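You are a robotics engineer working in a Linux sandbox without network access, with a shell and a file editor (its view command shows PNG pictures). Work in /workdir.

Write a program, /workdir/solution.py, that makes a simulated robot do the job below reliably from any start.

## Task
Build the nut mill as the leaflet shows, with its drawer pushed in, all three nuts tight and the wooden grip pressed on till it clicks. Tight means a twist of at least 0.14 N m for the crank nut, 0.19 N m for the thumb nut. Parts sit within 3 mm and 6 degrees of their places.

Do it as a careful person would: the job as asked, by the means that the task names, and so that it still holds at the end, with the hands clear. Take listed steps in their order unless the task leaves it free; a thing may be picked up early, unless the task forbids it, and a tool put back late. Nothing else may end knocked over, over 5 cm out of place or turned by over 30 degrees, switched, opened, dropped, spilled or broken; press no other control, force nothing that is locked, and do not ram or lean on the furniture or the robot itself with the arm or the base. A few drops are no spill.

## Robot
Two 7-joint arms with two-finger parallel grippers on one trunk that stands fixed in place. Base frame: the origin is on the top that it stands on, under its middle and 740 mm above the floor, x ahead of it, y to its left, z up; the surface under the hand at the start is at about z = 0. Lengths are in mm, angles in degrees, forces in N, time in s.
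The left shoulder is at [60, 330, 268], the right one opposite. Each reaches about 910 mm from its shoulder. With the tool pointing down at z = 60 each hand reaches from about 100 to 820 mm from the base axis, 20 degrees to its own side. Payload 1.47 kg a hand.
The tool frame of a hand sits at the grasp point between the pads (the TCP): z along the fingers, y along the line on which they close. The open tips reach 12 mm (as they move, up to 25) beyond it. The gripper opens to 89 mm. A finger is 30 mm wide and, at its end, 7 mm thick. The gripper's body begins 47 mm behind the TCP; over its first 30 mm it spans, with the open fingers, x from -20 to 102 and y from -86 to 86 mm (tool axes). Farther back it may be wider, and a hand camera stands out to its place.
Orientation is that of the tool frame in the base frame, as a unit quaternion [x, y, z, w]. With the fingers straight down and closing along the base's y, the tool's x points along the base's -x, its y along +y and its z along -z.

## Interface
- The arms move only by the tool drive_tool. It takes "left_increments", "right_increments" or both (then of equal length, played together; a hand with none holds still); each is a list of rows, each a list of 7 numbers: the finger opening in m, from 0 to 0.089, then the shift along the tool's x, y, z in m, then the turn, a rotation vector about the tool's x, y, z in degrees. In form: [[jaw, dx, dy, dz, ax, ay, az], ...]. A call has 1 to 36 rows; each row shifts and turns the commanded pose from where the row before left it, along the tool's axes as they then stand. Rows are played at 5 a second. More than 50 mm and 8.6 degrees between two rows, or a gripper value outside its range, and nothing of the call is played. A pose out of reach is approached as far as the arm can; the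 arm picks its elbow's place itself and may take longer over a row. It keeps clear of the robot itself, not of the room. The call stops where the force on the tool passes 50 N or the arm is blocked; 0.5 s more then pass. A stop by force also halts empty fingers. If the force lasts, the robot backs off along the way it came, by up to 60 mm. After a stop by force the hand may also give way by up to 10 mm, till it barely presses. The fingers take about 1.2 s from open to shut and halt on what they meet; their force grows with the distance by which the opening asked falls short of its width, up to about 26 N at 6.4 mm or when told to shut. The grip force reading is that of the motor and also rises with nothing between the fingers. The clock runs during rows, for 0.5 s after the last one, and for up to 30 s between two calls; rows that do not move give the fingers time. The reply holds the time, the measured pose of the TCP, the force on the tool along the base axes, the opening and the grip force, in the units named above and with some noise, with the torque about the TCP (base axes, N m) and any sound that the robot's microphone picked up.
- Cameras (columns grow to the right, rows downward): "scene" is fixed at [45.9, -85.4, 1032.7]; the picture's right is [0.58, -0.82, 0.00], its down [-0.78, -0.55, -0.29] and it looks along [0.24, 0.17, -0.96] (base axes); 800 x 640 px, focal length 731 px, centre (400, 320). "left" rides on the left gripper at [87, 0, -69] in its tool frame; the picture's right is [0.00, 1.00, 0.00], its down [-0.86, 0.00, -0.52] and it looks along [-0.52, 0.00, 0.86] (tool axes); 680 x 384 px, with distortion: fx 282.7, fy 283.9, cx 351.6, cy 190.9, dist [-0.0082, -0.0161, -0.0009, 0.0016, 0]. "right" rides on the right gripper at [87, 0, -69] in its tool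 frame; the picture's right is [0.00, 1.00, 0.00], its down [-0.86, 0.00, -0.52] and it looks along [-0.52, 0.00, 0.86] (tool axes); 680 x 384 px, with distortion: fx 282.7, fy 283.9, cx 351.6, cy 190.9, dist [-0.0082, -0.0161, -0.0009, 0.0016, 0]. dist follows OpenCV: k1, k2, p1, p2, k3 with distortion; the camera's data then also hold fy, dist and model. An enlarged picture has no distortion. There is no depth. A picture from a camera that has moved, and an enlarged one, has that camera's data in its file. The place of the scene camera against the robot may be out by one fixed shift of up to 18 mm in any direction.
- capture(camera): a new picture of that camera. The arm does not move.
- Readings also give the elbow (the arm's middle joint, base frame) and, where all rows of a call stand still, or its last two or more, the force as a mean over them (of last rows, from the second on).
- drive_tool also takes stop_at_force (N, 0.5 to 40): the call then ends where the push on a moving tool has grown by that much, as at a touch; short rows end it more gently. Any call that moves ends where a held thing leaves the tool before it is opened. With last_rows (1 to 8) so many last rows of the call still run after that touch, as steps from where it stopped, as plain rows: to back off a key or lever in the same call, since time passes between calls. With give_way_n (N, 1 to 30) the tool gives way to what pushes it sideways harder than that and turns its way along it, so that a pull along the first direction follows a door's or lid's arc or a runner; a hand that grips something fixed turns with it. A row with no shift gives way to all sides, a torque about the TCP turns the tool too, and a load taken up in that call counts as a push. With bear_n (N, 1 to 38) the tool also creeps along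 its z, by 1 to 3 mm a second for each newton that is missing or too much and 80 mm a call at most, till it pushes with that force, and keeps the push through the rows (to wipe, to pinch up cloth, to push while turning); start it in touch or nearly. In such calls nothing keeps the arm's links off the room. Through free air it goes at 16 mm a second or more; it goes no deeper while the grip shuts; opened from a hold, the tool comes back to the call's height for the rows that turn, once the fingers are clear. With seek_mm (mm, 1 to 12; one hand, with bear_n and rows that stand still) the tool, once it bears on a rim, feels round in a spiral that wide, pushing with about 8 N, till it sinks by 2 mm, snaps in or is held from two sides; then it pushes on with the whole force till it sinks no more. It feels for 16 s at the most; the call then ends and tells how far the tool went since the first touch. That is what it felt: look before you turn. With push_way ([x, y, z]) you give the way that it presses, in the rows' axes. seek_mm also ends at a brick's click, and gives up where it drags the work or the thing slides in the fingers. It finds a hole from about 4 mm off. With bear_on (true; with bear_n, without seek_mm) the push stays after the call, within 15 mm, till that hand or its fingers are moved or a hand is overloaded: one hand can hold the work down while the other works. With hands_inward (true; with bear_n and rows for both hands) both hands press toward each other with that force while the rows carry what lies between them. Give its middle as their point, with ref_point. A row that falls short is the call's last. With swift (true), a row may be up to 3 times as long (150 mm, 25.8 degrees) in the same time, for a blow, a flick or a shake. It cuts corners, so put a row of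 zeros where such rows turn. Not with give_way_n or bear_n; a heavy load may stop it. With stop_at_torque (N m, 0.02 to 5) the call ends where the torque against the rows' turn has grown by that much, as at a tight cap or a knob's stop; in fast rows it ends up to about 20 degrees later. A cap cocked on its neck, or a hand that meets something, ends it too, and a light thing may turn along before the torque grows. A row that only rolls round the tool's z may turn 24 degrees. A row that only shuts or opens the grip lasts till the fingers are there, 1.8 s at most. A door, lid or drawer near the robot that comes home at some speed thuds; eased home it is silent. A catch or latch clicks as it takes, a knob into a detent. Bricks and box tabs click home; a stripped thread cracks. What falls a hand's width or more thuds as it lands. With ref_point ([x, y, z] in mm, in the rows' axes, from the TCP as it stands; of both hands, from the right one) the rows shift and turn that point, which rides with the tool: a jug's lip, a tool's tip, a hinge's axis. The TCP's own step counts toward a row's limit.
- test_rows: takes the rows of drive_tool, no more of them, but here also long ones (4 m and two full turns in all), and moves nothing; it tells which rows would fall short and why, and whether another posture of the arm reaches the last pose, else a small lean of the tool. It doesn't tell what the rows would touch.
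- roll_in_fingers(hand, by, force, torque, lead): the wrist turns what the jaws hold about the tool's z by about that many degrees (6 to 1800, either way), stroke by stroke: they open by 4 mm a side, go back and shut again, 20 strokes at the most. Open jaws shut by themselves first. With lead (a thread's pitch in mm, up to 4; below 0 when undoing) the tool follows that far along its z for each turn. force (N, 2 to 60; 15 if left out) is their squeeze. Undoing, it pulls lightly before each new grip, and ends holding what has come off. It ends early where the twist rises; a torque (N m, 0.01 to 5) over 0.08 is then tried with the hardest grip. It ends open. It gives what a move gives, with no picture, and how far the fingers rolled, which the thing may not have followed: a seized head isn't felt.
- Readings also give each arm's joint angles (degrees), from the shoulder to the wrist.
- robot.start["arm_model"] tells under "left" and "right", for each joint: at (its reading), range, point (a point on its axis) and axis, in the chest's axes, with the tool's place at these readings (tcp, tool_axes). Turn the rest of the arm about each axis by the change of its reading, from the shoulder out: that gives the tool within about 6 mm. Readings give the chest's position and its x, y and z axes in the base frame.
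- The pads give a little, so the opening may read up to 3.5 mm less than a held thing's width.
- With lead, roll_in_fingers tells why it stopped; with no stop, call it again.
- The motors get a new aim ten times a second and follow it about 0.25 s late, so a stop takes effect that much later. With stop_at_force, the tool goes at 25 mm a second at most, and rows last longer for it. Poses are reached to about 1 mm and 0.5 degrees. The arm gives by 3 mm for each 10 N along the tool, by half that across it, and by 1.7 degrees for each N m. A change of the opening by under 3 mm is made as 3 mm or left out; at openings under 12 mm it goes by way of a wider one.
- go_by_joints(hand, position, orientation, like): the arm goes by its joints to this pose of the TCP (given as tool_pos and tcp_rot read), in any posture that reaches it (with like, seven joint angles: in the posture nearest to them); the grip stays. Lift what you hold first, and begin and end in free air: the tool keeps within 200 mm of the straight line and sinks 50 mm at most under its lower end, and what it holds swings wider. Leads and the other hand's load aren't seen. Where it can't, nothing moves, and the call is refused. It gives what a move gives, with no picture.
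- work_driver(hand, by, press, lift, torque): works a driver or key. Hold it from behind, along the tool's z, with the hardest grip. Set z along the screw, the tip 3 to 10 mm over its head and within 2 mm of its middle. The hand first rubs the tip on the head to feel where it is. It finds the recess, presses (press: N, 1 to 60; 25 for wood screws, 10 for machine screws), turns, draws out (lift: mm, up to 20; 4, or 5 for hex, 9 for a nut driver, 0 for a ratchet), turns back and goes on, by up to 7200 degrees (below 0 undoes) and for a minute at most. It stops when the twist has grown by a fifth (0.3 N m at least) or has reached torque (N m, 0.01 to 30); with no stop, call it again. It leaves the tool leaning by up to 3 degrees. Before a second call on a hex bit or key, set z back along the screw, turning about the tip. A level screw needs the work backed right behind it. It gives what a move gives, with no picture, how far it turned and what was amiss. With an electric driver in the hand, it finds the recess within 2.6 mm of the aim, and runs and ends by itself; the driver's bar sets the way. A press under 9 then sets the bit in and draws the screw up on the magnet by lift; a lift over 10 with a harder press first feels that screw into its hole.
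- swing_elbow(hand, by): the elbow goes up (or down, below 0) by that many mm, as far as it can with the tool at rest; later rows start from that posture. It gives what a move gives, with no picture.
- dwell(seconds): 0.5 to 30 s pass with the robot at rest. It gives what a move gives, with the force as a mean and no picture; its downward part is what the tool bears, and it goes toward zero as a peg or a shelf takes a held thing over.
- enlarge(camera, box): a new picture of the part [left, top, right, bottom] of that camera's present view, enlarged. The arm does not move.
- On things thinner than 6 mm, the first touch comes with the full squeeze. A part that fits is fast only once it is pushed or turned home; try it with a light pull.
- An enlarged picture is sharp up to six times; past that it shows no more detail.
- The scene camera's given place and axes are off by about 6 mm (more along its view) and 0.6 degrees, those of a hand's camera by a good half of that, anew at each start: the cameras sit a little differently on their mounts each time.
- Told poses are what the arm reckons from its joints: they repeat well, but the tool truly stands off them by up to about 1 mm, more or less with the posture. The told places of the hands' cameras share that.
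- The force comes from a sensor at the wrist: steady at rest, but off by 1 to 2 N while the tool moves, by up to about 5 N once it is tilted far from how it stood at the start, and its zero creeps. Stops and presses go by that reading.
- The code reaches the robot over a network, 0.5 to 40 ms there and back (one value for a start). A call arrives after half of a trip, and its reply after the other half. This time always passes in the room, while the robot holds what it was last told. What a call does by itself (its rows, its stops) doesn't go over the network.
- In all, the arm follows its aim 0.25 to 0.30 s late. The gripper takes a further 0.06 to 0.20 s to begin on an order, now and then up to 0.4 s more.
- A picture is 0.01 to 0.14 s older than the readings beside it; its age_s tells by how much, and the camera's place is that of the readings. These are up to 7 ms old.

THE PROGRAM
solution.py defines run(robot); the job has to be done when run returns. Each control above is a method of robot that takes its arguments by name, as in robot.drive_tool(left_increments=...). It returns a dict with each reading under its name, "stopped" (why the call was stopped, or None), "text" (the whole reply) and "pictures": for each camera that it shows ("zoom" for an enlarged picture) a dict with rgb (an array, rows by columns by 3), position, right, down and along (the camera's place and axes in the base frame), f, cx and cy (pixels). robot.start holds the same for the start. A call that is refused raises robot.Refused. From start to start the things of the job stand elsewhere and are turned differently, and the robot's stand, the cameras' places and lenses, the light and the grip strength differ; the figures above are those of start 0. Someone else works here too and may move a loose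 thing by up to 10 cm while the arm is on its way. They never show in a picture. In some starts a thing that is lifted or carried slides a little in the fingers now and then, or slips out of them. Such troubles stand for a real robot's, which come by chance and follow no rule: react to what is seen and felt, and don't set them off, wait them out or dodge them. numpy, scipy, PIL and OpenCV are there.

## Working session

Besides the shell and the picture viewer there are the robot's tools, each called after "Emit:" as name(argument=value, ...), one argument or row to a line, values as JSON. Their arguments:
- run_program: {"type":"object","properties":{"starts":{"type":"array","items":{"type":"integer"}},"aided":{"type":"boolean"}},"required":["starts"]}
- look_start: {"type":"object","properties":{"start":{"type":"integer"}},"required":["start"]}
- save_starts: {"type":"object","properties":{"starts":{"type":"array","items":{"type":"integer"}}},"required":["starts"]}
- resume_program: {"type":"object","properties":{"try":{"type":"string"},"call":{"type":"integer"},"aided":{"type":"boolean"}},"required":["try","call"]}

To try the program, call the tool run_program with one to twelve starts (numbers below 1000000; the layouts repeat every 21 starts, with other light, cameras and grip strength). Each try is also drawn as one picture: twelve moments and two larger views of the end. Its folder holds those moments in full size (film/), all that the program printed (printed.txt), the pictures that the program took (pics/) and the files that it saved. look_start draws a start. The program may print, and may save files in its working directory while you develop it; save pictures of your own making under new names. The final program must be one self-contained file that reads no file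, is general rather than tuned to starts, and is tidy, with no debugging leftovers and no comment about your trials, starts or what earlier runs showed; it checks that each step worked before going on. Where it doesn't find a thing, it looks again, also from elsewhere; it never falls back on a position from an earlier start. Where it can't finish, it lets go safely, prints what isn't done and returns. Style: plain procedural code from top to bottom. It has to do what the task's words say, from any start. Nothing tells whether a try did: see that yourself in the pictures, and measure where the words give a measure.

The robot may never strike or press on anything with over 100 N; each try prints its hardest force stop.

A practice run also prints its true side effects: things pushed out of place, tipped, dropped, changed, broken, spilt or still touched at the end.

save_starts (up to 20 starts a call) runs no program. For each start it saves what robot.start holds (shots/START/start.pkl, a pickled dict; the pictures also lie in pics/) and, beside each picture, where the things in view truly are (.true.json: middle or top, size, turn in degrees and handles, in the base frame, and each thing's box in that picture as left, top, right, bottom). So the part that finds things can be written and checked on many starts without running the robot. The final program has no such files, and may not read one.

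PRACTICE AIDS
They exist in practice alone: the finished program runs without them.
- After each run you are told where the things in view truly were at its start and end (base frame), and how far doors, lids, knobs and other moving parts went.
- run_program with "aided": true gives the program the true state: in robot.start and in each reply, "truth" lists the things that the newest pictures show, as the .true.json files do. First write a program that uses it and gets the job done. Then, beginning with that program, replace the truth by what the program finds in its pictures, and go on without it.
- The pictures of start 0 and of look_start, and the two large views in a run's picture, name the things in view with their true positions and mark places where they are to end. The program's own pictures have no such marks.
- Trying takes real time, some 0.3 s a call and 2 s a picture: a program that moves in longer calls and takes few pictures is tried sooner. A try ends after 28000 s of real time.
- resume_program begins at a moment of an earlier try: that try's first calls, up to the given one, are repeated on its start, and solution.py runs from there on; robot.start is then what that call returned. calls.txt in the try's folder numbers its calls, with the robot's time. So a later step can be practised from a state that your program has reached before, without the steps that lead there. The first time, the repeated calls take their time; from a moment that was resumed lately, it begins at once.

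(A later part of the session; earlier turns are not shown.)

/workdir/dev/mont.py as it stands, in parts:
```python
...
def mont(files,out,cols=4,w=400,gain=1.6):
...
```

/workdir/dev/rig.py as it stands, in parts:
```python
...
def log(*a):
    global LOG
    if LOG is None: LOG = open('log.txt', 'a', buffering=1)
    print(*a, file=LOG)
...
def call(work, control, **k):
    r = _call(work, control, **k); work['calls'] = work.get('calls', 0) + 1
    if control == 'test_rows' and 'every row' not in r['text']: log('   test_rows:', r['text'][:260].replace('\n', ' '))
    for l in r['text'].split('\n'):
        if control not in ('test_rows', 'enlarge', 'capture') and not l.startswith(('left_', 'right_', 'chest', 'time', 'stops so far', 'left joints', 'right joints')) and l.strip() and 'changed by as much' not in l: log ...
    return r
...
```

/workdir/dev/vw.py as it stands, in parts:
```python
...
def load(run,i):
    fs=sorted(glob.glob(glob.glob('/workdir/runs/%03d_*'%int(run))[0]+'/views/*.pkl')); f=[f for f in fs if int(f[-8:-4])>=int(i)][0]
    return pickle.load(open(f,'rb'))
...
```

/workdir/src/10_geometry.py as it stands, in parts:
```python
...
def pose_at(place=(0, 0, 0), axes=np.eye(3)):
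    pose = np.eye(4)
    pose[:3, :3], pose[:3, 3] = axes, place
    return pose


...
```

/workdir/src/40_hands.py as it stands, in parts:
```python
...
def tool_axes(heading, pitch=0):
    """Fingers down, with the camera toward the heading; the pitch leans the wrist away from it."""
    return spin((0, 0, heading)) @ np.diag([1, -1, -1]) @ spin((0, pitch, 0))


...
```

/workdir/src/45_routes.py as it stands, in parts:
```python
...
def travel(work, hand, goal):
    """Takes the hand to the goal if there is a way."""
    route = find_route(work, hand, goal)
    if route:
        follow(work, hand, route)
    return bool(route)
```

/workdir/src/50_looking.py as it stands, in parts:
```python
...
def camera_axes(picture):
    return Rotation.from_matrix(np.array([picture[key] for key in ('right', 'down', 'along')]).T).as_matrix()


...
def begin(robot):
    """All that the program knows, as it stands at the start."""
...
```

View /workdir/dev/m.png

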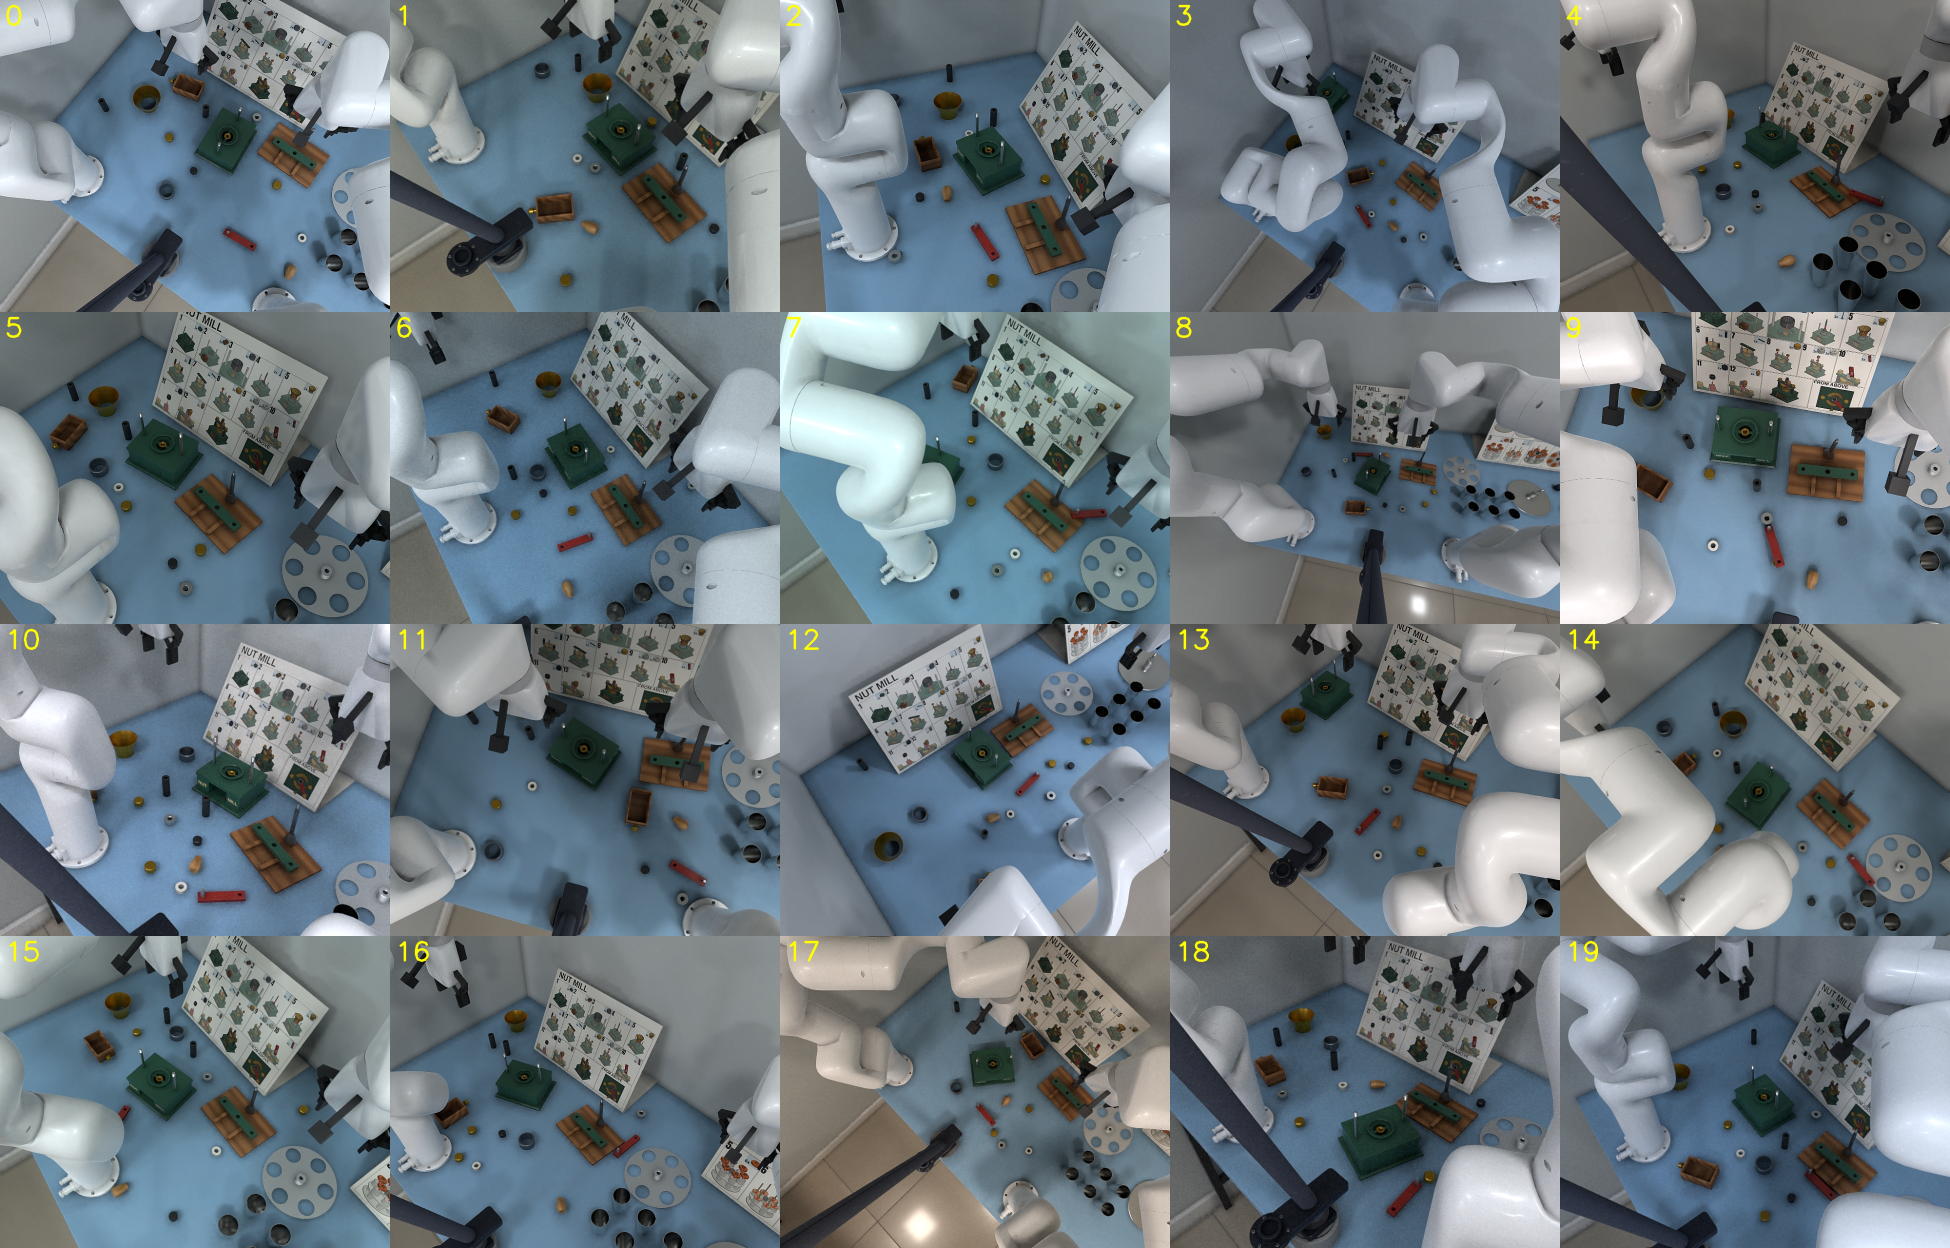

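```bash
cd /workdir; mkdir -p data; cat > solution.py <<'E'
exec(open('/workdir/dev/rig.py').read())
look=_look
def run(robot):
    work=begin(robot); out=[]; truth={}
    def note(r):
        for o in r.get('truth',[]): truth[(o['name'],round(o['centre'][0]/8),round(o['centre'][1]/8))]=o
    note(robot.start)
    real=robot.enlarge
    def shoot(hand,tag):
        v=look(work,hand); v['tag']=tag; v['tiles']=[]
        for box in ([0,0,350,198],[330,0,680,198],[0,186,350,384],[330,186,680,384]):
            r=robot.enlarge(camera=hand,box=box); note(r); p=r['pictures']['zoom']
            stand=pose_at(v['tool'][:3,3],camera_axes(p))
            v['tiles'].append(dict(v,rgb=p['rgb'],f=p['f'],centre=np.array([p['cx'],p['cy']])-.5,stand=stand,pose=stand@work['lens'][hand],slopes={},tiles=None))
        v['joints']=work['readings'][hand+'_joint angles']; v['readings']={k:x for k,x in work['readings'].items() if k not in('pictures','truth')}
        out.append(v)
    for h in HANDS:
        call(work,'swing_elbow',hand=h,by=300); log(h,work['readings'][h+'_joint angles']); work['jaw'][h]=89; shoot(h,'start')
    for hand,x,y,z,hd,p in [('right',400,-100,300,34,0),('right',420,-100,300,34,40),('right',450,-330,300,0,40),('right',390,-330,300,0,0),
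            ('left',390,330,300,0,0),('left',450,330,300,0,40),('left',420,100,300,-34,40),('left',400,100,300,-34,0),('left',390,340,300,-45,-15),('left',390,340,300,90,50),('left',390,330,300,0,0)]:
        ok=travel(work,hand,pose_at((x,y,z),tool_axes(hd,p))); log(hand,x,y,hd,p,ok,work['readings'][hand+'_joint angles'],work['readings']['time'])
        if ok: shoot(hand,(x,y,hd,p))
    r=robot.capture(camera='scene'); note(r)
    pickle.dump(dict(views=out,truth=list(truth.values()),scene=r['pictures']['scene'],start=robot.start),open('survey.pkl','wb'))
E
```

```text
(no output)
```

Emit:
run_program(
  starts=[0,1,2,3,4,5,6,7,8,9],
  aided=true,
)

```text
start 0: the program ran to its end; ended at 41 s after 90 calls; force stops 0; side effects: none; picture: runs/027_start0/film.png
truly, at the start (base frame, mm): mill body middle [384.0, 38.0, 73.0], turned 4.0 degrees; meal drawer middle [465.0, 241.0, 19.0], turned -169.0 degrees; burr ring middle [161.0, 97.0, 12.0], turned -43.0 degrees; cone shaft middle [509.0, -151.0, 73.0], turned -93.0 degrees; brass hopper middle [354.0, 307.0, 26.0], turned -76.0 degrees; bridge bar middle [464.0, -149.0, 23.0], turned -93.0 degrees; nylon bush middle [268.0, -291.0, 5.0], turned 171.0 degrees; knurled collar middle [505.0, 3.0, 8.0], turned -168.0 degrees; crank arm middle [166.0, -150.0, 16.0], turned 95.0 degrees; long spacer middle [266.0, 409.0, 30.0], turned 86.0 degrees; long spacer middle [425.0, 140.0, 30.0], turned 161.0 degrees; wooden grip middle [170.0, -308.0, 12.0], turned -109.0 degrees; crank nut middle [255.0, 68.0, 9.0], turned -21.0 degrees; thumb nut middle [357.0, -156.0, 9.0], turned -173.0 degrees; thumb nut middle [299.0, 187.0, 9.0], turned 154.0 degrees; parts board middle [467.0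, -149.0, 9.0], turned -93.0 degrees
truly, at the end (base frame, mm): mill body middle [384.0, 38.0, 73.0], turned 4.0 degrees; meal drawer middle [465.0, 241.0, 19.0], turned -169.0 degrees; burr ring middle [161.0, 97.0, 12.0], turned -43.0 degrees; cone shaft middle [509.0, -151.0, 73.0], turned -93.0 degrees; brass hopper middle [354.0, 307.0, 26.0], turned -76.0 degrees; bridge bar middle [464.0, -149.0, 23.0], turned -93.0 degrees; nylon bush middle [268.0, -291.0, 5.0], turned 171.0 degrees; knurled collar middle [505.0, 3.0, 8.0], turned -168.0 degrees; crank arm middle [166.0, -150.0, 16.0], turned 95.0 degrees; long spacer middle [266.0, 409.0, 30.0], turned 86.0 degrees; long spacer middle [425.0, 140.0, 30.0], turned 161.0 degrees; wooden grip middle [170.0, -308.0, 12.0], turned -109.0 degrees; crank nut middle [255.0, 68.0, 9.0], turned -21.0 degrees; thumb nut middle [357.0, -156.0, 9.0], turned -173.0 degrees; thumb nut middle [299.0, 187.0, 9.0], turned 154.0 degrees; kulfi mould middle [321.0, -374.0, 43.0], turned 90.0 degrees

start 1: the program ran to its end; ended at 42 s after 90 calls; force stops 0; side effects: none; picture: runs/027_start1/film.png
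truly, at the start (base frame, mm): mill body middle [400.0, 69.0, 73.0], turned -90.0 degrees; meal drawer middle [139.0, 16.0, 19.0], turned -121.0 degrees; burr ring middle [383.0, 413.0, 12.0], turned 6.0 degrees; cone shaft middle [416.0, -132.0, 73.0], turned -94.0 degrees; brass hopper middle [459.0, 239.0, 26.0], turned -153.0 degrees; bridge bar middle [371.0, -130.0, 23.0], turned -94.0 degrees; nylon bush middle [279.0, 97.0, 5.0], turned 134.0 degrees; knurled collar middle [296.0, 44.0, 8.0], turned -115.0 degrees; crank arm middle [569.0, -222.0, 19.0], turned 24.0 degrees; long spacer middle [475.0, -86.0, 30.0], turned -174.0 degrees; long spacer middle [478.0, 357.0, 30.0], turned -60.0 degrees; wooden grip middle [187.0, -75.0, 12.0], turned 176.0 degrees; crank nut middle [415.0, -257.0, 9.0], turned 102.0 degrees; thumb nut middle [68.0, -140.0, 9.0], turned 77.0 degrees; thumb nut middle [514.0, 64.0, 9.0], turned -132.0 degrees; parts board middle [374.0, -130.0, 9.0], turned -94.0 degrees
truly, at the end (base frame, mm): mill body middle [400.0, 69.0, 73.0], turned -90.0 degrees; meal drawer middle [139.0, 16.0, 19.0], turned -121.0 degrees; burr ring middle [383.0, 413.0, 12.0], turned 6.0 degrees; cone shaft middle [416.0, -132.0, 73.0], turned -94.0 degrees; brass hopper middle [459.0, 239.0, 26.0], turned -153.0 degrees; bridge bar middle [371.0, -130.0, 23.0], turned -94.0 degrees; nylon bush middle [279.0, 97.0, 5.0], turned 134.0 degrees; knurled collar middle [296.0, 44.0, 8.0], turned -115.0 degrees; crank arm middle [569.0, -222.0, 19.0], turned 24.0 degrees; long spacer middle [475.0, -86.0, 30.0], turned -174.0 degrees; long spacer middle [478.0, 357.0, 30.0], turned -60.0 degrees; wooden grip middle [187.0, -75.0, 12.0], turned 176.0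 degrees; crank nut middle [415.0, -257.0, 9.0], turned 102.0 degrees; thumb nut middle [68.0, -140.0, 9.0], turned 77.0 degrees; thumb nut middle [514.0, 64.0, 9.0], turned -132.0 degrees; kulfi mould middle [321.0, -374.0, 43.0], turned 90.0 degrees

start 2: the program ran to its end; ended at 43 s after 90 calls; force stops 0; side effects: none; picture: runs/027_start2/film.png
truly, at the start (base frame, mm): mill body middle [390.0, 449.0, 73.0], turned -78.0 degrees; meal drawer middle [242.0, 536.0, 19.0], turned -179.0 degrees; burr ring middle [193.0, 783.0, 12.0], turned -106.0 degrees; cone shaft middle [486.0, 213.0, 73.0], turned -91.0 degrees; brass hopper middle [346.0, 685.0, 26.0], turned 55.0 degrees; bridge bar middle [441.0, 213.0, 23.0], turned -91.0 degrees; nylon bush middle [377.0, 576.0, 5.0], turned -120.0 degrees; knurled collar middle [103.0, 258.0, 8.0], turned 175.0 degrees; crank arm middle [305.0, 233.0, 16.0], turned 101.0 degrees; long spacer middle [459.0, 595.0, 30.0], turned 102.0 degrees; long spacer middle [396.0, 845.0, 30.0], turned 60.0 degrees; wooden grip middle [259.0, 386.0, 12.0], turned -41.0 degrees; crank nut middle [192.0, 398.0, 9.0], turned -15.0 degrees; thumb nut middle [512.0, 351.0, 9.0], turned -72.0 degrees; thumb nut middle [289.0, 138.0, 9.0], turned 50.0 degrees; kulfi mould middle [321.0, 26.0, 43.0], turned 90.0 degrees
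truly, at the end (base frame, mm): mill body middle [390.0, 449.0, 73.0], turned -78.0 degrees; meal drawer middle [242.0, 536.0, 19.0], turned -179.0 degrees; burr ring middle [193.0, 783.0, 12.0], turned -106.0 degrees; cone shaft middle [486.0, 213.0, 73.0], turned -91.0 degrees; brass hopper middle [346.0, 685.0, 26.0], turned 55.0 degrees; bridge bar middle [441.0, 213.0, 23.0], turned -91.0 degrees; nylon bush middle [377.0, 576.0, 5.0], turned -120.0 degrees; knurled collar middle [103.0, 258.0, 8.0], turned 175.0 degrees; crank arm middle [305.0, 233.0, 16.0], turned 101.0 degrees; long spacer middle [459.0, 595.0, 30.0], turned 102.0 degrees; long spacer middle [396.0, 845.0, 30.0], turned 60.0 degrees; wooden grip middle [259.0, 386.0, 12.0], turned -41.0 degrees; crank nut middle [192.0, 398.0, 9.0], turned -15.0 degrees; thumb nut middle [512.0, 351.0, 9.0], turned -72.0 degrees; thumb nut middle [289.0, 138.0, 9.0], turned 50.0 degrees; bamboo stick middle [428.0, -505.0, 74.0], turned 90.0 degrees

start 3: the program crashed; ended at 26 s after 56 calls; force stops 0; side effects: none; picture: runs/027_start3/film.png
truly, at the start (base frame, mm): mill body middle [557.0, 407.0, 73.0], turned -6.0 degrees; meal drawer middle [333.0, 84.0, 19.0], turned 48.0 degrees; burr ring middle [320.0, 245.0, 12.0], turned -84.0 degrees; cone shaft middle [479.0, -146.0, 73.0], turned -97.0 degrees; brass hopper middle [294.0, 378.0, 26.0], turned -115.0 degrees; bridge bar middle [435.0, -141.0, 23.0], turned -97.0 degrees; nylon bush middle [230.0, -32.0, 5.0], turned 20.0 degrees; knurled collar middle [264.0, -242.0, 8.0], turned 103.0 degrees; crank arm middle [205.0, -11.0, 16.0], turned 65.0 degrees; long spacer middle [451.0, 228.0, 30.0], turned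 77.0 degrees; long spacer middle [401.0, 219.0, 30.0], turned 128.0 degrees; wooden grip middle [237.0, -128.0, 12.0], turned 144.0 degrees; crank nut middle [215.0, -185.0, 9.0], turned -98.0 degrees; thumb nut middle [431.0, 42.0, 9.0], turned -10.0 degrees; thumb nut middle [315.0, -79.0, 9.0], turned -117.0 degrees; leaflet middle [647.0, 60.0, 135.0], turned -90.0 degrees
truly, at the end (base frame, mm): mill body middle [557.0, 407.0, 73.0], turned -6.0 degrees; meal drawer middle [333.0, 84.0, 19.0], turned 48.0 degrees; burr ring middle [320.0, 245.0, 12.0], turned -84.0 degrees; cone shaft middle [479.0, -146.0, 73.0], turned -97.0 degrees; brass hopper middle [294.0, 378.0, 26.0], turned -115.0 degrees; bridge bar middle [435.0, -141.0, 23.0], turned -97.0 degrees; nylon bush middle [230.0, -32.0, 5.0], turned 20.0 degrees; knurled collar middle [264.0, -242.0, 8.0], turned 103.0 degrees; crank arm middle [205.0, -11.0, 16.0], turned 65.0 degrees; long spacer middle [451.0, 228.0, 30.0], turned 77.0 degrees; long spacer middle [401.0, 219.0, 30.0], turned 128.0 degrees; wooden grip middle [237.0, -128.0, 12.0], turned 144.0 degrees; crank nut middle [215.0, -185.0, 9.0], turned -98.0 degrees; thumb nut middle [431.0, 42.0, 9.0], turned -10.0 degrees; thumb nut middle [315.0, -79.0, 9.0], turned -117.0 degrees; kulfi mould middle [321.0, -374.0, 43.0], turned 90.0 degrees
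Traceback (most recent call last):
  File "solution.py", line 21, in run
    ok=travel(work,hand,pose_at((x,y,z),tool_axes(hd,p))); log(hand,x,y,hd,p,ok,work['readings'][hand+'_joint angles'],work['readings']['time'])
  File "/workdir/src/45_routes.py", line 152, in travel
    follow(work, hand, route)
    ~~~~~~^^^^^^^^^^^^^^^^^^^
  File "/workdir/src/45_routes.py", line 145, in follow
    raise RuntimeError(f'the {hand} hand did not get through: {stopped}')
RuntimeError: the left hand did not get through: stopped in row 7 (left hand): the arm was blocked (forearm on something outside); the commanded pose is now the measured one

start 4: the program ran to its end; ended at 41 s after 90 calls; force stops 0; side effects: none; picture: runs/027_start4/film.png
truly, at the start (base frame, mm): mill body middle [454.0, 489.0, 73.0], turned 97.0 degrees; meal drawer middle [245.0, 627.0, 19.0], turned -90.0 degrees; burr ring middle [211.0, 397.0, 12.0], turned 32.0 degrees; cone shaft middle [507.0, 237.0, 73.0], turned -92.0 degrees; brass hopper middle [398.0, 712.0, 26.0], turned -176.0 degrees; bridge bar middle [462.0, 238.0, 23.0], turned -92.0 degrees; nylon bush middle [155.0, 270.0, 5.0], turned -21.0 degrees; knurled collar middle [258.0, 289.0, 8.0], turned 68.0 degrees; crank arm middle [535.0, 141.0, 22.0], turned -60.0 degrees; long spacer middle [249.0, 710.0, 30.0], turned -112.0 degrees; long spacer middle [513.0, 621.0, 30.0], turned 171.0 degrees; wooden grip middle [215.0, 107.0, 12.0], turned 97.0 degrees; crank nut middle [284.0, 338.0, 9.0], turned -24.0 degrees; thumb nut middle [207.0, 523.0, 9.0], turned -69.0 degrees; thumb nut middle [311.0, 478.0, 9.0], turned 18.0 degrees; kulfi mould middle [321.0, 26.0, 43.0], turned 90.0 degrees
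truly, at the end (base frame, mm): mill body middle [454.0, 489.0, 73.0], turned 97.0 degrees; meal drawer middle [245.0, 627.0, 19.0], turned -90.0 degrees; burr ring middle [211.0, 397.0, 12.0], turned 32.0 degrees; cone shaft middle [507.0, 237.0, 73.0], turned -92.0 degrees; brass hopper middle [398.0, 712.0, 26.0], turned -176.0 degrees; bridge bar middle [462.0, 238.0, 23.0], turned -92.0 degrees; nylon bush middle [155.0, 270.0, 5.0], turned -21.0 degrees; knurled collar middle [258.0, 289.0, 8.0], turned 68.0 degrees; crank arm middle [535.0, 141.0, 22.0], turned -60.0 degrees; long spacer middle [249.0, 710.0, 30.0], turned -112.0 degrees; long spacer middle [513.0, 621.0, 30.0], turned 171.0 degrees; wooden grip middle [215.0, 107.0, 12.0], turned 97.0 degrees; crank nut middle [284.0, 338.0, 9.0], turned -24.0 degrees; thumb nut middle [207.0, 523.0, 9.0], turned -69.0 degrees; thumb nut middle [311.0, 478.0, 9.0], turned 18.0 degrees; bamboo stick middle [428.0, -505.0, 74.0], turned 90.0 degrees

start 5: the program ran to its end; ended at 40 s after 90 calls; force stops 0; side effects: none; picture: runs/027_start5/film.png
truly, at the start (base frame, mm): mill body middle [444.0, 494.0, 73.0], turned 101.0 degrees; meal drawer middle [311.0, 735.0, 19.0], turned -74.0 degrees; burr ring middle [304.0, 592.0, 12.0], turned 175.0 degrees; cone shaft middle [464.0, 283.0, 73.0], turned -96.0 degrees; brass hopper middle [452.0, 742.0, 26.0], turned -64.0 degrees; bridge bar middle [419.0, 288.0, 23.0], turned -96.0 degrees; nylon bush middle [302.0, 511.0, 5.0], turned 166.0 degrees; knurled collar middle [234.0, 210.0, 8.0], turned 53.0 degrees; crank arm middle [192.0, 531.0, 16.0], turned 83.0 degrees; long spacer middle [426.0, 618.0, 30.0], turned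 -157.0 degrees; long spacer middle [415.0, 842.0, 30.0], turned 175.0 degrees; wooden grip middle [166.0, 424.0, 12.0], turned 136.0 degrees; crank nut middle [254.0, 271.0, 9.0], turned 140.0 degrees; thumb nut middle [279.0, 455.0, 9.0], turned 20.0 degrees; thumb nut middle [320.0, 247.0, 9.0], turned 79.0 degrees; kulfi mould middle [321.0, 26.0, 43.0], turned 90.0 degrees
truly, at the end (base frame, mm): mill body middle [444.0, 494.0, 73.0], turned 101.0 degrees; meal drawer middle [311.0, 735.0, 19.0], turned -74.0 degrees; burr ring middle [304.0, 592.0, 12.0], turned 175.0 degrees; cone shaft middle [464.0, 283.0, 73.0], turned -96.0 degrees; brass hopper middle [452.0, 742.0, 26.0], turned -64.0 degrees; bridge bar middle [419.0, 288.0, 23.0], turned -96.0 degrees; nylon bush middle [302.0, 511.0, 5.0], turned 166.0 degrees; knurled collar middle [234.0, 210.0, 8.0], turned 53.0 degrees; crank arm middle [192.0, 531.0, 16.0], turned 83.0 degrees; long spacer middle [426.0, 618.0, 30.0], turned -157.0 degrees; long spacer middle [415.0, 842.0, 30.0], turned 175.0 degrees; wooden grip middle [166.0, 424.0, 12.0], turned 136.0 degrees; crank nut middle [254.0, 271.0, 9.0], turned 140.0 degrees; thumb nut middle [279.0, 455.0, 9.0], turned 20.0 degrees; thumb nut middle [320.0, 247.0, 9.0], turned 79.0 degrees; bamboo stick middle [428.0, -505.0, 74.0], turned 90.0 degrees

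start 6: the program ran to its end; ended at 41 s after 90 calls; force stops 0; side effects: none; picture: runs/027_start6/film.png
truly, at the start (base frame, mm): mill body middle [402.0, 348.0, 73.0], turned -92.0 degrees; meal drawer middle [278.0, 593.0, 19.0], turned -152.0 degrees; burr ring middle [281.0, 364.0, 12.0], turned -156.0 degrees; cone shaft middle [477.0, 135.0, 73.0], turned -92.0 degrees; brass hopper middle [469.0, 620.0, 26.0], turned 144.0 degrees; bridge bar middle [432.0, 137.0, 23.0], turned -92.0 degrees; nylon bush middle [509.0, 318.0, 5.0], turned -42.0 degrees; knurled collar middle [636.0, 89.0, 8.0], turned 138.0 degrees; crank arm middle [264.0, 130.0, 16.0], turned -12.0 degrees; long spacer middle [217.0, 394.0, 30.0], turned 130.0 degrees; long spacer middle [328.0, 743.0, 30.0], turned 70.0 degrees; wooden grip middle [183.0, 37.0, 12.0], turned -168.0 degrees; crank nut middle [262.0, 299.0, 9.0], turned 23.0 degrees; thumb nut middle [165.0, 283.0, 9.0], turned -70.0 degrees; thumb nut middle [303.0, 209.0, 9.0], turned -35.0 degrees; kulfi mould middle [321.0, -74.0, 43.0], turned 90.0 degrees
truly, at the end (base frame, mm): mill body middle [402.0, 348.0, 73.0], turned -92.0 degrees; meal drawer middle [278.0, 593.0, 19.0], turned -152.0 degrees; burr ring middle [281.0, 364.0, 12.0], turned -156.0 degrees; cone shaft middle [477.0, 135.0, 73.0], turned -92.0 degrees; brass hopper middle [469.0, 620.0, 26.0], turned 144.0 degrees; bridge bar middle [432.0, 137.0, 23.0], turned -92.0 degrees; nylon bush middle [509.0, 318.0, 5.0], turned -42.0 degrees; knurled collar middle [636.0, 89.0, 8.0], turned 138.0 degrees; crank arm middle [264.0, 130.0, 16.0], turned -12.0 degrees; long spacer middle [217.0, 394.0, 30.0],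 turned 130.0 degrees; long spacer middle [328.0, 743.0, 30.0], turned 70.0 degrees; wooden grip middle [183.0, 37.0, 12.0], turned -168.0 degrees; crank nut middle [262.0, 299.0, 9.0], turned 23.0 degrees; thumb nut middle [165.0, 283.0, 9.0], turned -70.0 degrees; thumb nut middle [303.0, 209.0, 9.0], turned -35.0 degrees; kulfi mould middle [321.0, -230.0, 43.0], turned 90.0 degrees

start 7: the program ran to its end; ended at 40 s after 90 calls; force stops 0; side effects: none; picture: runs/027_start7/film.png
truly, at the start (base frame, mm): mill body middle [230.0, 472.0, 73.0], turned -158.0 degrees; meal drawer middle [567.0, 710.0, 19.0], turned 113.0 degrees; burr ring middle [408.0, 396.0, 12.0], turned 109.0 degrees; cone shaft middle [437.0, 193.0, 73.0], turned -88.0 degrees; bridge bar middle [392.0, 192.0, 23.0], turned -88.0 degrees; nylon bush middle [257.0, 164.0, 5.0], turned 116.0 degrees; knurled collar middle [193.0, 162.0, 8.0], turned 128.0 degrees; crank arm middle [483.0, 111.0, 21.0], turned 145.0 degrees; long spacer middle [420.0, 737.0, 30.0], turned 121.0 degrees; long spacer middle [461.0, 546.0, 30.0], turned 148.0 degrees; wooden grip middle [270.0, 70.0, 20.0], turned 123.0 degrees; crank nut middle [80.0, 188.0, 9.0], turned 15.0 degrees; thumb nut middle [409.0, 503.0, 9.0], turned 55.0 degrees; thumb nut middle [271.0, 347.0, 9.0], turned -131.0 degrees; kulfi mould middle [271.0, -24.0, 43.0], turned 90.0 degrees; six-hole deck middle [418.0, -35.0, 11.0], turned -90.0 degrees
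truly, at the end (base frame, mm): mill body middle [230.0, 472.0, 73.0], turned -158.0 degrees; meal drawer middle [567.0, 710.0, 19.0], turned 113.0 degrees; burr ring middle [408.0, 396.0, 12.0], turned 109.0 degrees; cone shaft middle [437.0, 193.0, 73.0], turned -88.0 degrees; brass hopper middle [180.0, 724.0, 26.0], turned 175.0 degrees; bridge bar middle [392.0, 192.0, 23.0], turned -88.0 degrees; nylon bush middle [257.0, 164.0, 5.0], turned 116.0 degrees; knurled collar middle [193.0, 162.0, 8.0], turned 128.0 degrees; crank arm middle [483.0, 111.0, 21.0], turned 145.0 degrees; long spacer middle [420.0, 737.0, 30.0], turned 121.0 degrees; long spacer middle [461.0, 546.0, 30.0], turned 148.0 degrees; wooden grip middle [270.0, 70.0, 20.0], turned 123.0 degrees; crank nut middle [80.0, 188.0, 9.0], turned 15.0 degrees; thumb nut middle [409.0, 503.0, 9.0], turned 55.0 degrees; thumb nut middle [271.0, 347.0, 9.0], turned -131.0 degrees; leaflet middle [597.0, -330.0, 135.0], turned -90.0 degrees

start 8: the program ran to its end; ended at 43 s after 90 calls; force stops 0; side effects: none; picture: runs/027_start8/film.png
truly, at the start (base frame, mm): mill body middle [346.0, 57.0, 73.0], turned -20.0 degrees; meal drawer middle [169.0, 98.0, 19.0], turned 7.0 degrees; burr ring middle [311.0, 396.0, 12.0], turned -158.0 degrees; cone shaft middle [463.0, -168.0, 73.0], turned -93.0 degrees; brass hopper middle [571.0, 375.0, 26.0], turned -37.0 degrees; bridge bar middle [418.0, -165.0, 23.0], turned -93.0 degrees; nylon bush middle [419.0, 218.0, 5.0], turned -148.0 degrees; knurled collar middle [206.0, -101.0, 8.0], turned -82.0 degrees; crank arm middle [477.0, 126.0, 16.0], turned -83.0 degrees; long spacer middle [318.0, 248.0, 30.0], turned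 156.0 degrees; long spacer middle [431.0, 175.0, 30.0], turned -105.0 degrees; wooden grip middle [490.0, 7.0, 12.0], turned 127.0 degrees; crank nut middle [210.0, -21.0, 9.0], turned 159.0 degrees; thumb nut middle [319.0, -244.0, 9.0], turned -36.0 degrees; thumb nut middle [247.0, -202.0, 9.0], turned -21.0 degrees; parts board middle [421.0, -166.0, 9.0], turned -93.0 degrees
truly, at the end (base frame, mm): mill body middle [346.0, 57.0, 73.0], turned -20.0 degrees; meal drawer middle [169.0, 98.0, 19.0], turned 7.0 degrees; burr ring middle [311.0, 396.0, 12.0], turned -158.0 degrees; cone shaft middle [463.0, -168.0, 73.0], turned -93.0 degrees; brass hopper middle [571.0, 375.0, 26.0], turned -37.0 degrees; bridge bar middle [418.0, -165.0, 23.0], turned -93.0 degrees; nylon bush middle [419.0, 218.0, 5.0], turned -148.0 degrees; knurled collar middle [206.0, -101.0, 8.0], turned -82.0 degrees; crank arm middle [477.0, 126.0, 16.0], turned -83.0 degrees; long spacer middle [318.0, 248.0, 30.0], turned 156.0 degrees; long spacer middle [431.0, 175.0, 30.0], turned -105.0 degrees; wooden grip middle [490.0, 7.0, 12.0], turned 127.0 degrees; crank nut middle [210.0, -21.0, 9.0], turned 159.0 degrees; thumb nut middle [319.0, -244.0, 9.0], turned -36.0 degrees; thumb nut middle [247.0, -202.0, 9.0], turned -21.0 degrees; kulfi mould middle [321.0, -374.0, 43.0], turned 90.0 degrees

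start 9: the program ran to its end; ended at 40 s after 90 calls; force stops 0; side effects: none; picture: runs/027_start9/film.png
truly, at the start (base frame, mm): mill body middle [445.0, 173.0, 73.0], turned -84.0 degrees; meal drawer middle [289.0, 378.0, 19.0], turned 163.0 degrees; cone shaft middle [448.0, -31.0, 73.0], turned -84.0 degrees; brass hopper middle [497.0, 426.0, 26.0], turned -54.0 degrees; bridge bar middle [403.0, -36.0, 23.0], turned -84.0 degrees; nylon bush middle [177.0, 189.0, 5.0], turned -70.0 degrees; knurled collar middle [265.0, 81.0, 8.0], turned 174.0 degrees; crank arm middle [208.0, 52.0, 28.0], turned 29.0 degrees; long spacer middle [334.0, 120.0, 30.0], turned -77.0 degrees; long spacer middle [403.0, 304.0, 30.0], turned 147.0 degrees; wooden grip middle [153.0, -48.0, 12.0], turned -118.0 degrees; crank nut middle [298.0, -92.0, 9.0], turned -69.0 degrees; thumb nut middle [175.0, 35.0, 9.0], turned 56.0 degrees; thumb nut middle [340.0, 238.0, 9.0], turned 11.0 degrees; parts board middle [406.0, -36.0, 9.0], turned -84.0 degrees; kulfi mould middle [321.0, -274.0, 43.0], turned 90.0 degrees
truly, at the end (base frame, mm): mill body middle [445.0, 173.0, 73.0], turned -84.0 degrees; meal drawer middle [289.0, 378.0, 19.0], turned 163.0 degrees; burr ring middle [149.0, 455.0, 12.0], turned 40.0 degrees; cone shaft middle [448.0, -31.0, 73.0], turned -84.0 degrees; brass hopper middle [497.0, 426.0, 26.0], turned -54.0 degrees; bridge bar middle [403.0, -36.0, 23.0], turned -84.0 degrees; nylon bush middle [177.0, 189.0, 5.0], turned -70.0 degrees; knurled collar middle [265.0, 81.0, 8.0], turned 174.0 degrees; crank arm middle [208.0, 52.0, 28.0], turned 29.0 degrees; long spacer middle [334.0, 120.0, 30.0], turned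 -77.0 degrees; long spacer middle [403.0, 304.0, 30.0], turned 147.0 degrees; wooden grip middle [153.0, -48.0, 12.0], turned -118.0 degrees; crank nut middle [298.0, -92.0, 9.0], turned -69.0 degrees; thumb nut middle [175.0, 35.0, 9.0], turned 56.0 degrees; thumb nut middle [340.0, 238.0, 9.0], turned 11.0 degrees; kulfi mould middle [321.0, -352.0, 43.0], turned 90.0 degrees
```

```bash
cd /workdir; cut -c1-200 runs/027_start3/log.txt; echo; grep -v '^   #' runs/027_start0/log.txt | cut -c1-200; grep '^   #' runs/027_start0/log.txt | head -8| cut -c1-250; echo; grep -v '^   #' runs/027_start9/log.txt | cut -c1-200; python - <<'E'
import pickle,numpy as np
s=pickle.load(open('shots/3/start.pkl','rb')); print(s['arm_model']['left']); print(s['left_elbow'])
E
ls -la runs/027_start0/survey.pkl; du -sh runs; df -h . | tail -1
```

```text
   #1 swing_elbow: left hand out of reach, approached as far as the arm can: row 1
left [-22.1, -27.0, 14.2, 122.5, 6.4, 83.9, 169.9]
   #3 swing_elbow: right hand out of reach, approached as far as the arm can: row 1
right [26.5, 7.5, 12.9, 86.1, -1.7, 86.6, -140.6]
right 400 -100 34 0 True [19.3, -13.7, 13.2, 119.0, 3.2, 74.4, -2.9] 8.1
right 420 -100 34 40 True [24.8, -35.7, 8.3, 154.0, 14.3, 21.9, -12.4] 10.4
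right 450 -330 0 40 True [-3.1, -45.4, 3.4, 159.5, 5.4, 26.2, -3.5] 13.4
right 390 -330 0 0 True [-5.0, -29.6, 4.1, 132.7, 1.8, 76.4, -1.6] 15.7
left 390 330 0 0 True [14.5, -29.9, -11.4, 132.3, -6.0, 77.1, 5.9] 21.6
left 450 330 0 40 True [9.0, -45.7, -9.8, 159.2, -14.5, 26.5, 10.3] 23.9
   #24 drive_tool: the left forearm leant on something, up to 25 N
   #24 drive_tool: stopped in row 7 (left hand): the arm was blocked (forearm on something outside); the commanded pose is now the measured one

left [41.8, -20.3, -19.0, 127.4, -6.9, 72.0, -153.9]
right [41.4, -7.7, -12.4, 116.6, -1.8, 70.9, -150.3]
right 400 -100 34 0 True [30.4, -13.2, 3.4, 119.0, 0.6, 74.2, -0.5] 7.1
right 420 -100 34 40 True [32.8, -35.6, -0.4, 154.3, 3.0, 21.3, -4.1] 9.5
right 450 -330 0 40 True [3.3, -45.2, -3.6, 159.5, -5.8, 25.9, 4.2] 12.7
right 390 -330 0 0 True [5.3, -29.5, -4.1, 132.5, -2.2, 76.6, 2.2] 15.2
left 390 330 0 0 True [2.3, -29.3, -1.7, 132.5, -0.9, 76.8, 0.9] 21.2
left 450 330 0 40 True [1.1, -45.0, -1.2, 159.5, -2.4, 25.6, 2.0] 23.6
left 420 100 -34 40 True [29.9, -35.7, 2.8, 154.4, 6.7, 21.4, -6.5] 26.8
left 400 100 -34 0 True [27.3, -13.6, 6.3, 119.2, 1.1, 74.0, -1.2] 29.2
left 390 340 -45 -15 True [16.3, -19.9, -9.5, 123.6, -12.0, 88.2, -35.5] 32.0
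left 390 340 90 50 True [1.4, -19.1, 24.1, 132.2, -37.1, 89.2, 121.6] 37.0
left 390 330 0 0 True [19.7, -30.6, -15.5, 132.3, -8.1, 77.3, 8.1] 41.0
   #1 swing_elbow: left hand out of reach, approached as far as the arm can: row 1
   #3 swing_elbow: right hand out of reach, approached as far as the arm can: row 1

left [-23.9, -27.1, 17.5, 126.8, 8.0, 79.4, 170.3]
right [43.3, -13.3, -5.0, 108.0, -1.1, 85.3, -141.4]
right 400 -100 34 0 True [26.1, -13.3, 7.0, 119.0, 1.8, 74.4, -1.9] 7.2
right 420 -100 34 40 True [29.0, -35.6, 3.7, 154.2, 8.2, 21.5, -7.6] 9.5
right 450 -330 0 40 True [0.4, -45.5, -0.4, 160.0, -0.7, 25.2, 0.6] 12.6
right 390 -330 0 0 True [0.5, -28.9, -0.5, 132.0, -0.3, 77.1, 0.1] 14.8
left 390 330 0 0 True [12.4, -29.9, -9.8, 132.4, -5.1, 77.0, 4.9] 20.6
left 450 330 0 40 True [7.4, -45.2, -8.0, 159.3, -12.4, 26.1, 9.2] 22.9
left 420 100 -34 40 True [36.0, -35.7, -3.8, 154.6, -2.5, 21.0, 0.1] 25.9
left 400 100 -34 0 True [39.0, -12.9, -4.4, 118.4, -1.1, 74.9, 0.8] 28.2
left 390 340 -45 -15 True [27.2, -21.1, -18.3, 123.7, -14.9, 88.9, -32.2] 30.8
left 390 340 90 50 True [11.8, -17.9, 14.9, 131.7, -39.1, 91.1, 123.6] 35.7
left 390 330 0 0 True [29.6, -32.1, -23.0, 131.9, -12.4, 78.4, 12.3] 39.6
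{'at': [-100.6, -68.99, 46.91, 117.02, 48.14, 113.9, 124.61], 'range': [[-175.0, 175.0], [-116.0, 118.0], [-175.0, 175.0], [-3.0, 181.0], [-175.0, 175.0], [-95.0, 178.0], [-175.0, 175.0]], 'point': [[60.0, 330.0, 0.0], [60.0, 330.0, 0.0], [110.3, 61.2, 105.1], [145.6, 80.8, 138.6], [359.7, 288.0, 324.6], [359.7, 288.0, 324.6], [402.9, 350.5, 227.6]], 'axis': [[0.0, 0.0, -1.0], [-0.9829, -0.184, 0.0], [-0.1718, 0.9176, -0.3586], [-0.7196, 0.1317, 0.6817], [-0.5213, -0.7511, -0.4052], [-0.8218, 0.5697, 0.0013], [0.0011, -0.0007, 1.0]], 'slides': [False, False, False, False, False, False, False], 'tcp': [402.8, 350.6, 77.8], 'tool_axes': [[-1.0, 0.0021, 0.0011], [0.0021, 1.0, 0.0007], [-0.0011, 0.0007, -1.0]]}
[145.9, 80.9, 407.0]
-rw-r--r-- 1 agent agent 55772755 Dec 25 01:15 runs/027_start0/survey.pkl
1.3G	runs
/dev/vda        252G  2.8G   79G   4% /
```

```bash
cd /workdir
python - <<'E'
import pickle,numpy as np,cv2,sys
sys.path.insert(0,'dev'); from mont import mont
d=pickle.load(open('runs/027_start8/survey.pkl','rb')); ims=[]
for v in d['views'][:12]:
    im=v['rgb'][:,:,::-1].copy(); cv2.putText(im,v['hand'][0]+str(v['tag']),(5,25),0,.8,(0,255,255),2); ims.append(im)
mont(ims,'dev/m.png',3,640,1.3)
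for o in d['truth']:
    if o['name'] in('leaflet','kulfi mould','six-hole deck') or 'mill' not in o['name'] and o['centre'][1]<-300: print(o['name'],o['centre'],o['size'],o['yaw'],end='; ')
E
```

```text
kulfi mould [321.0, -374.0, 43.0] [44.0, 44.0, 85.0] 90.0; 
```

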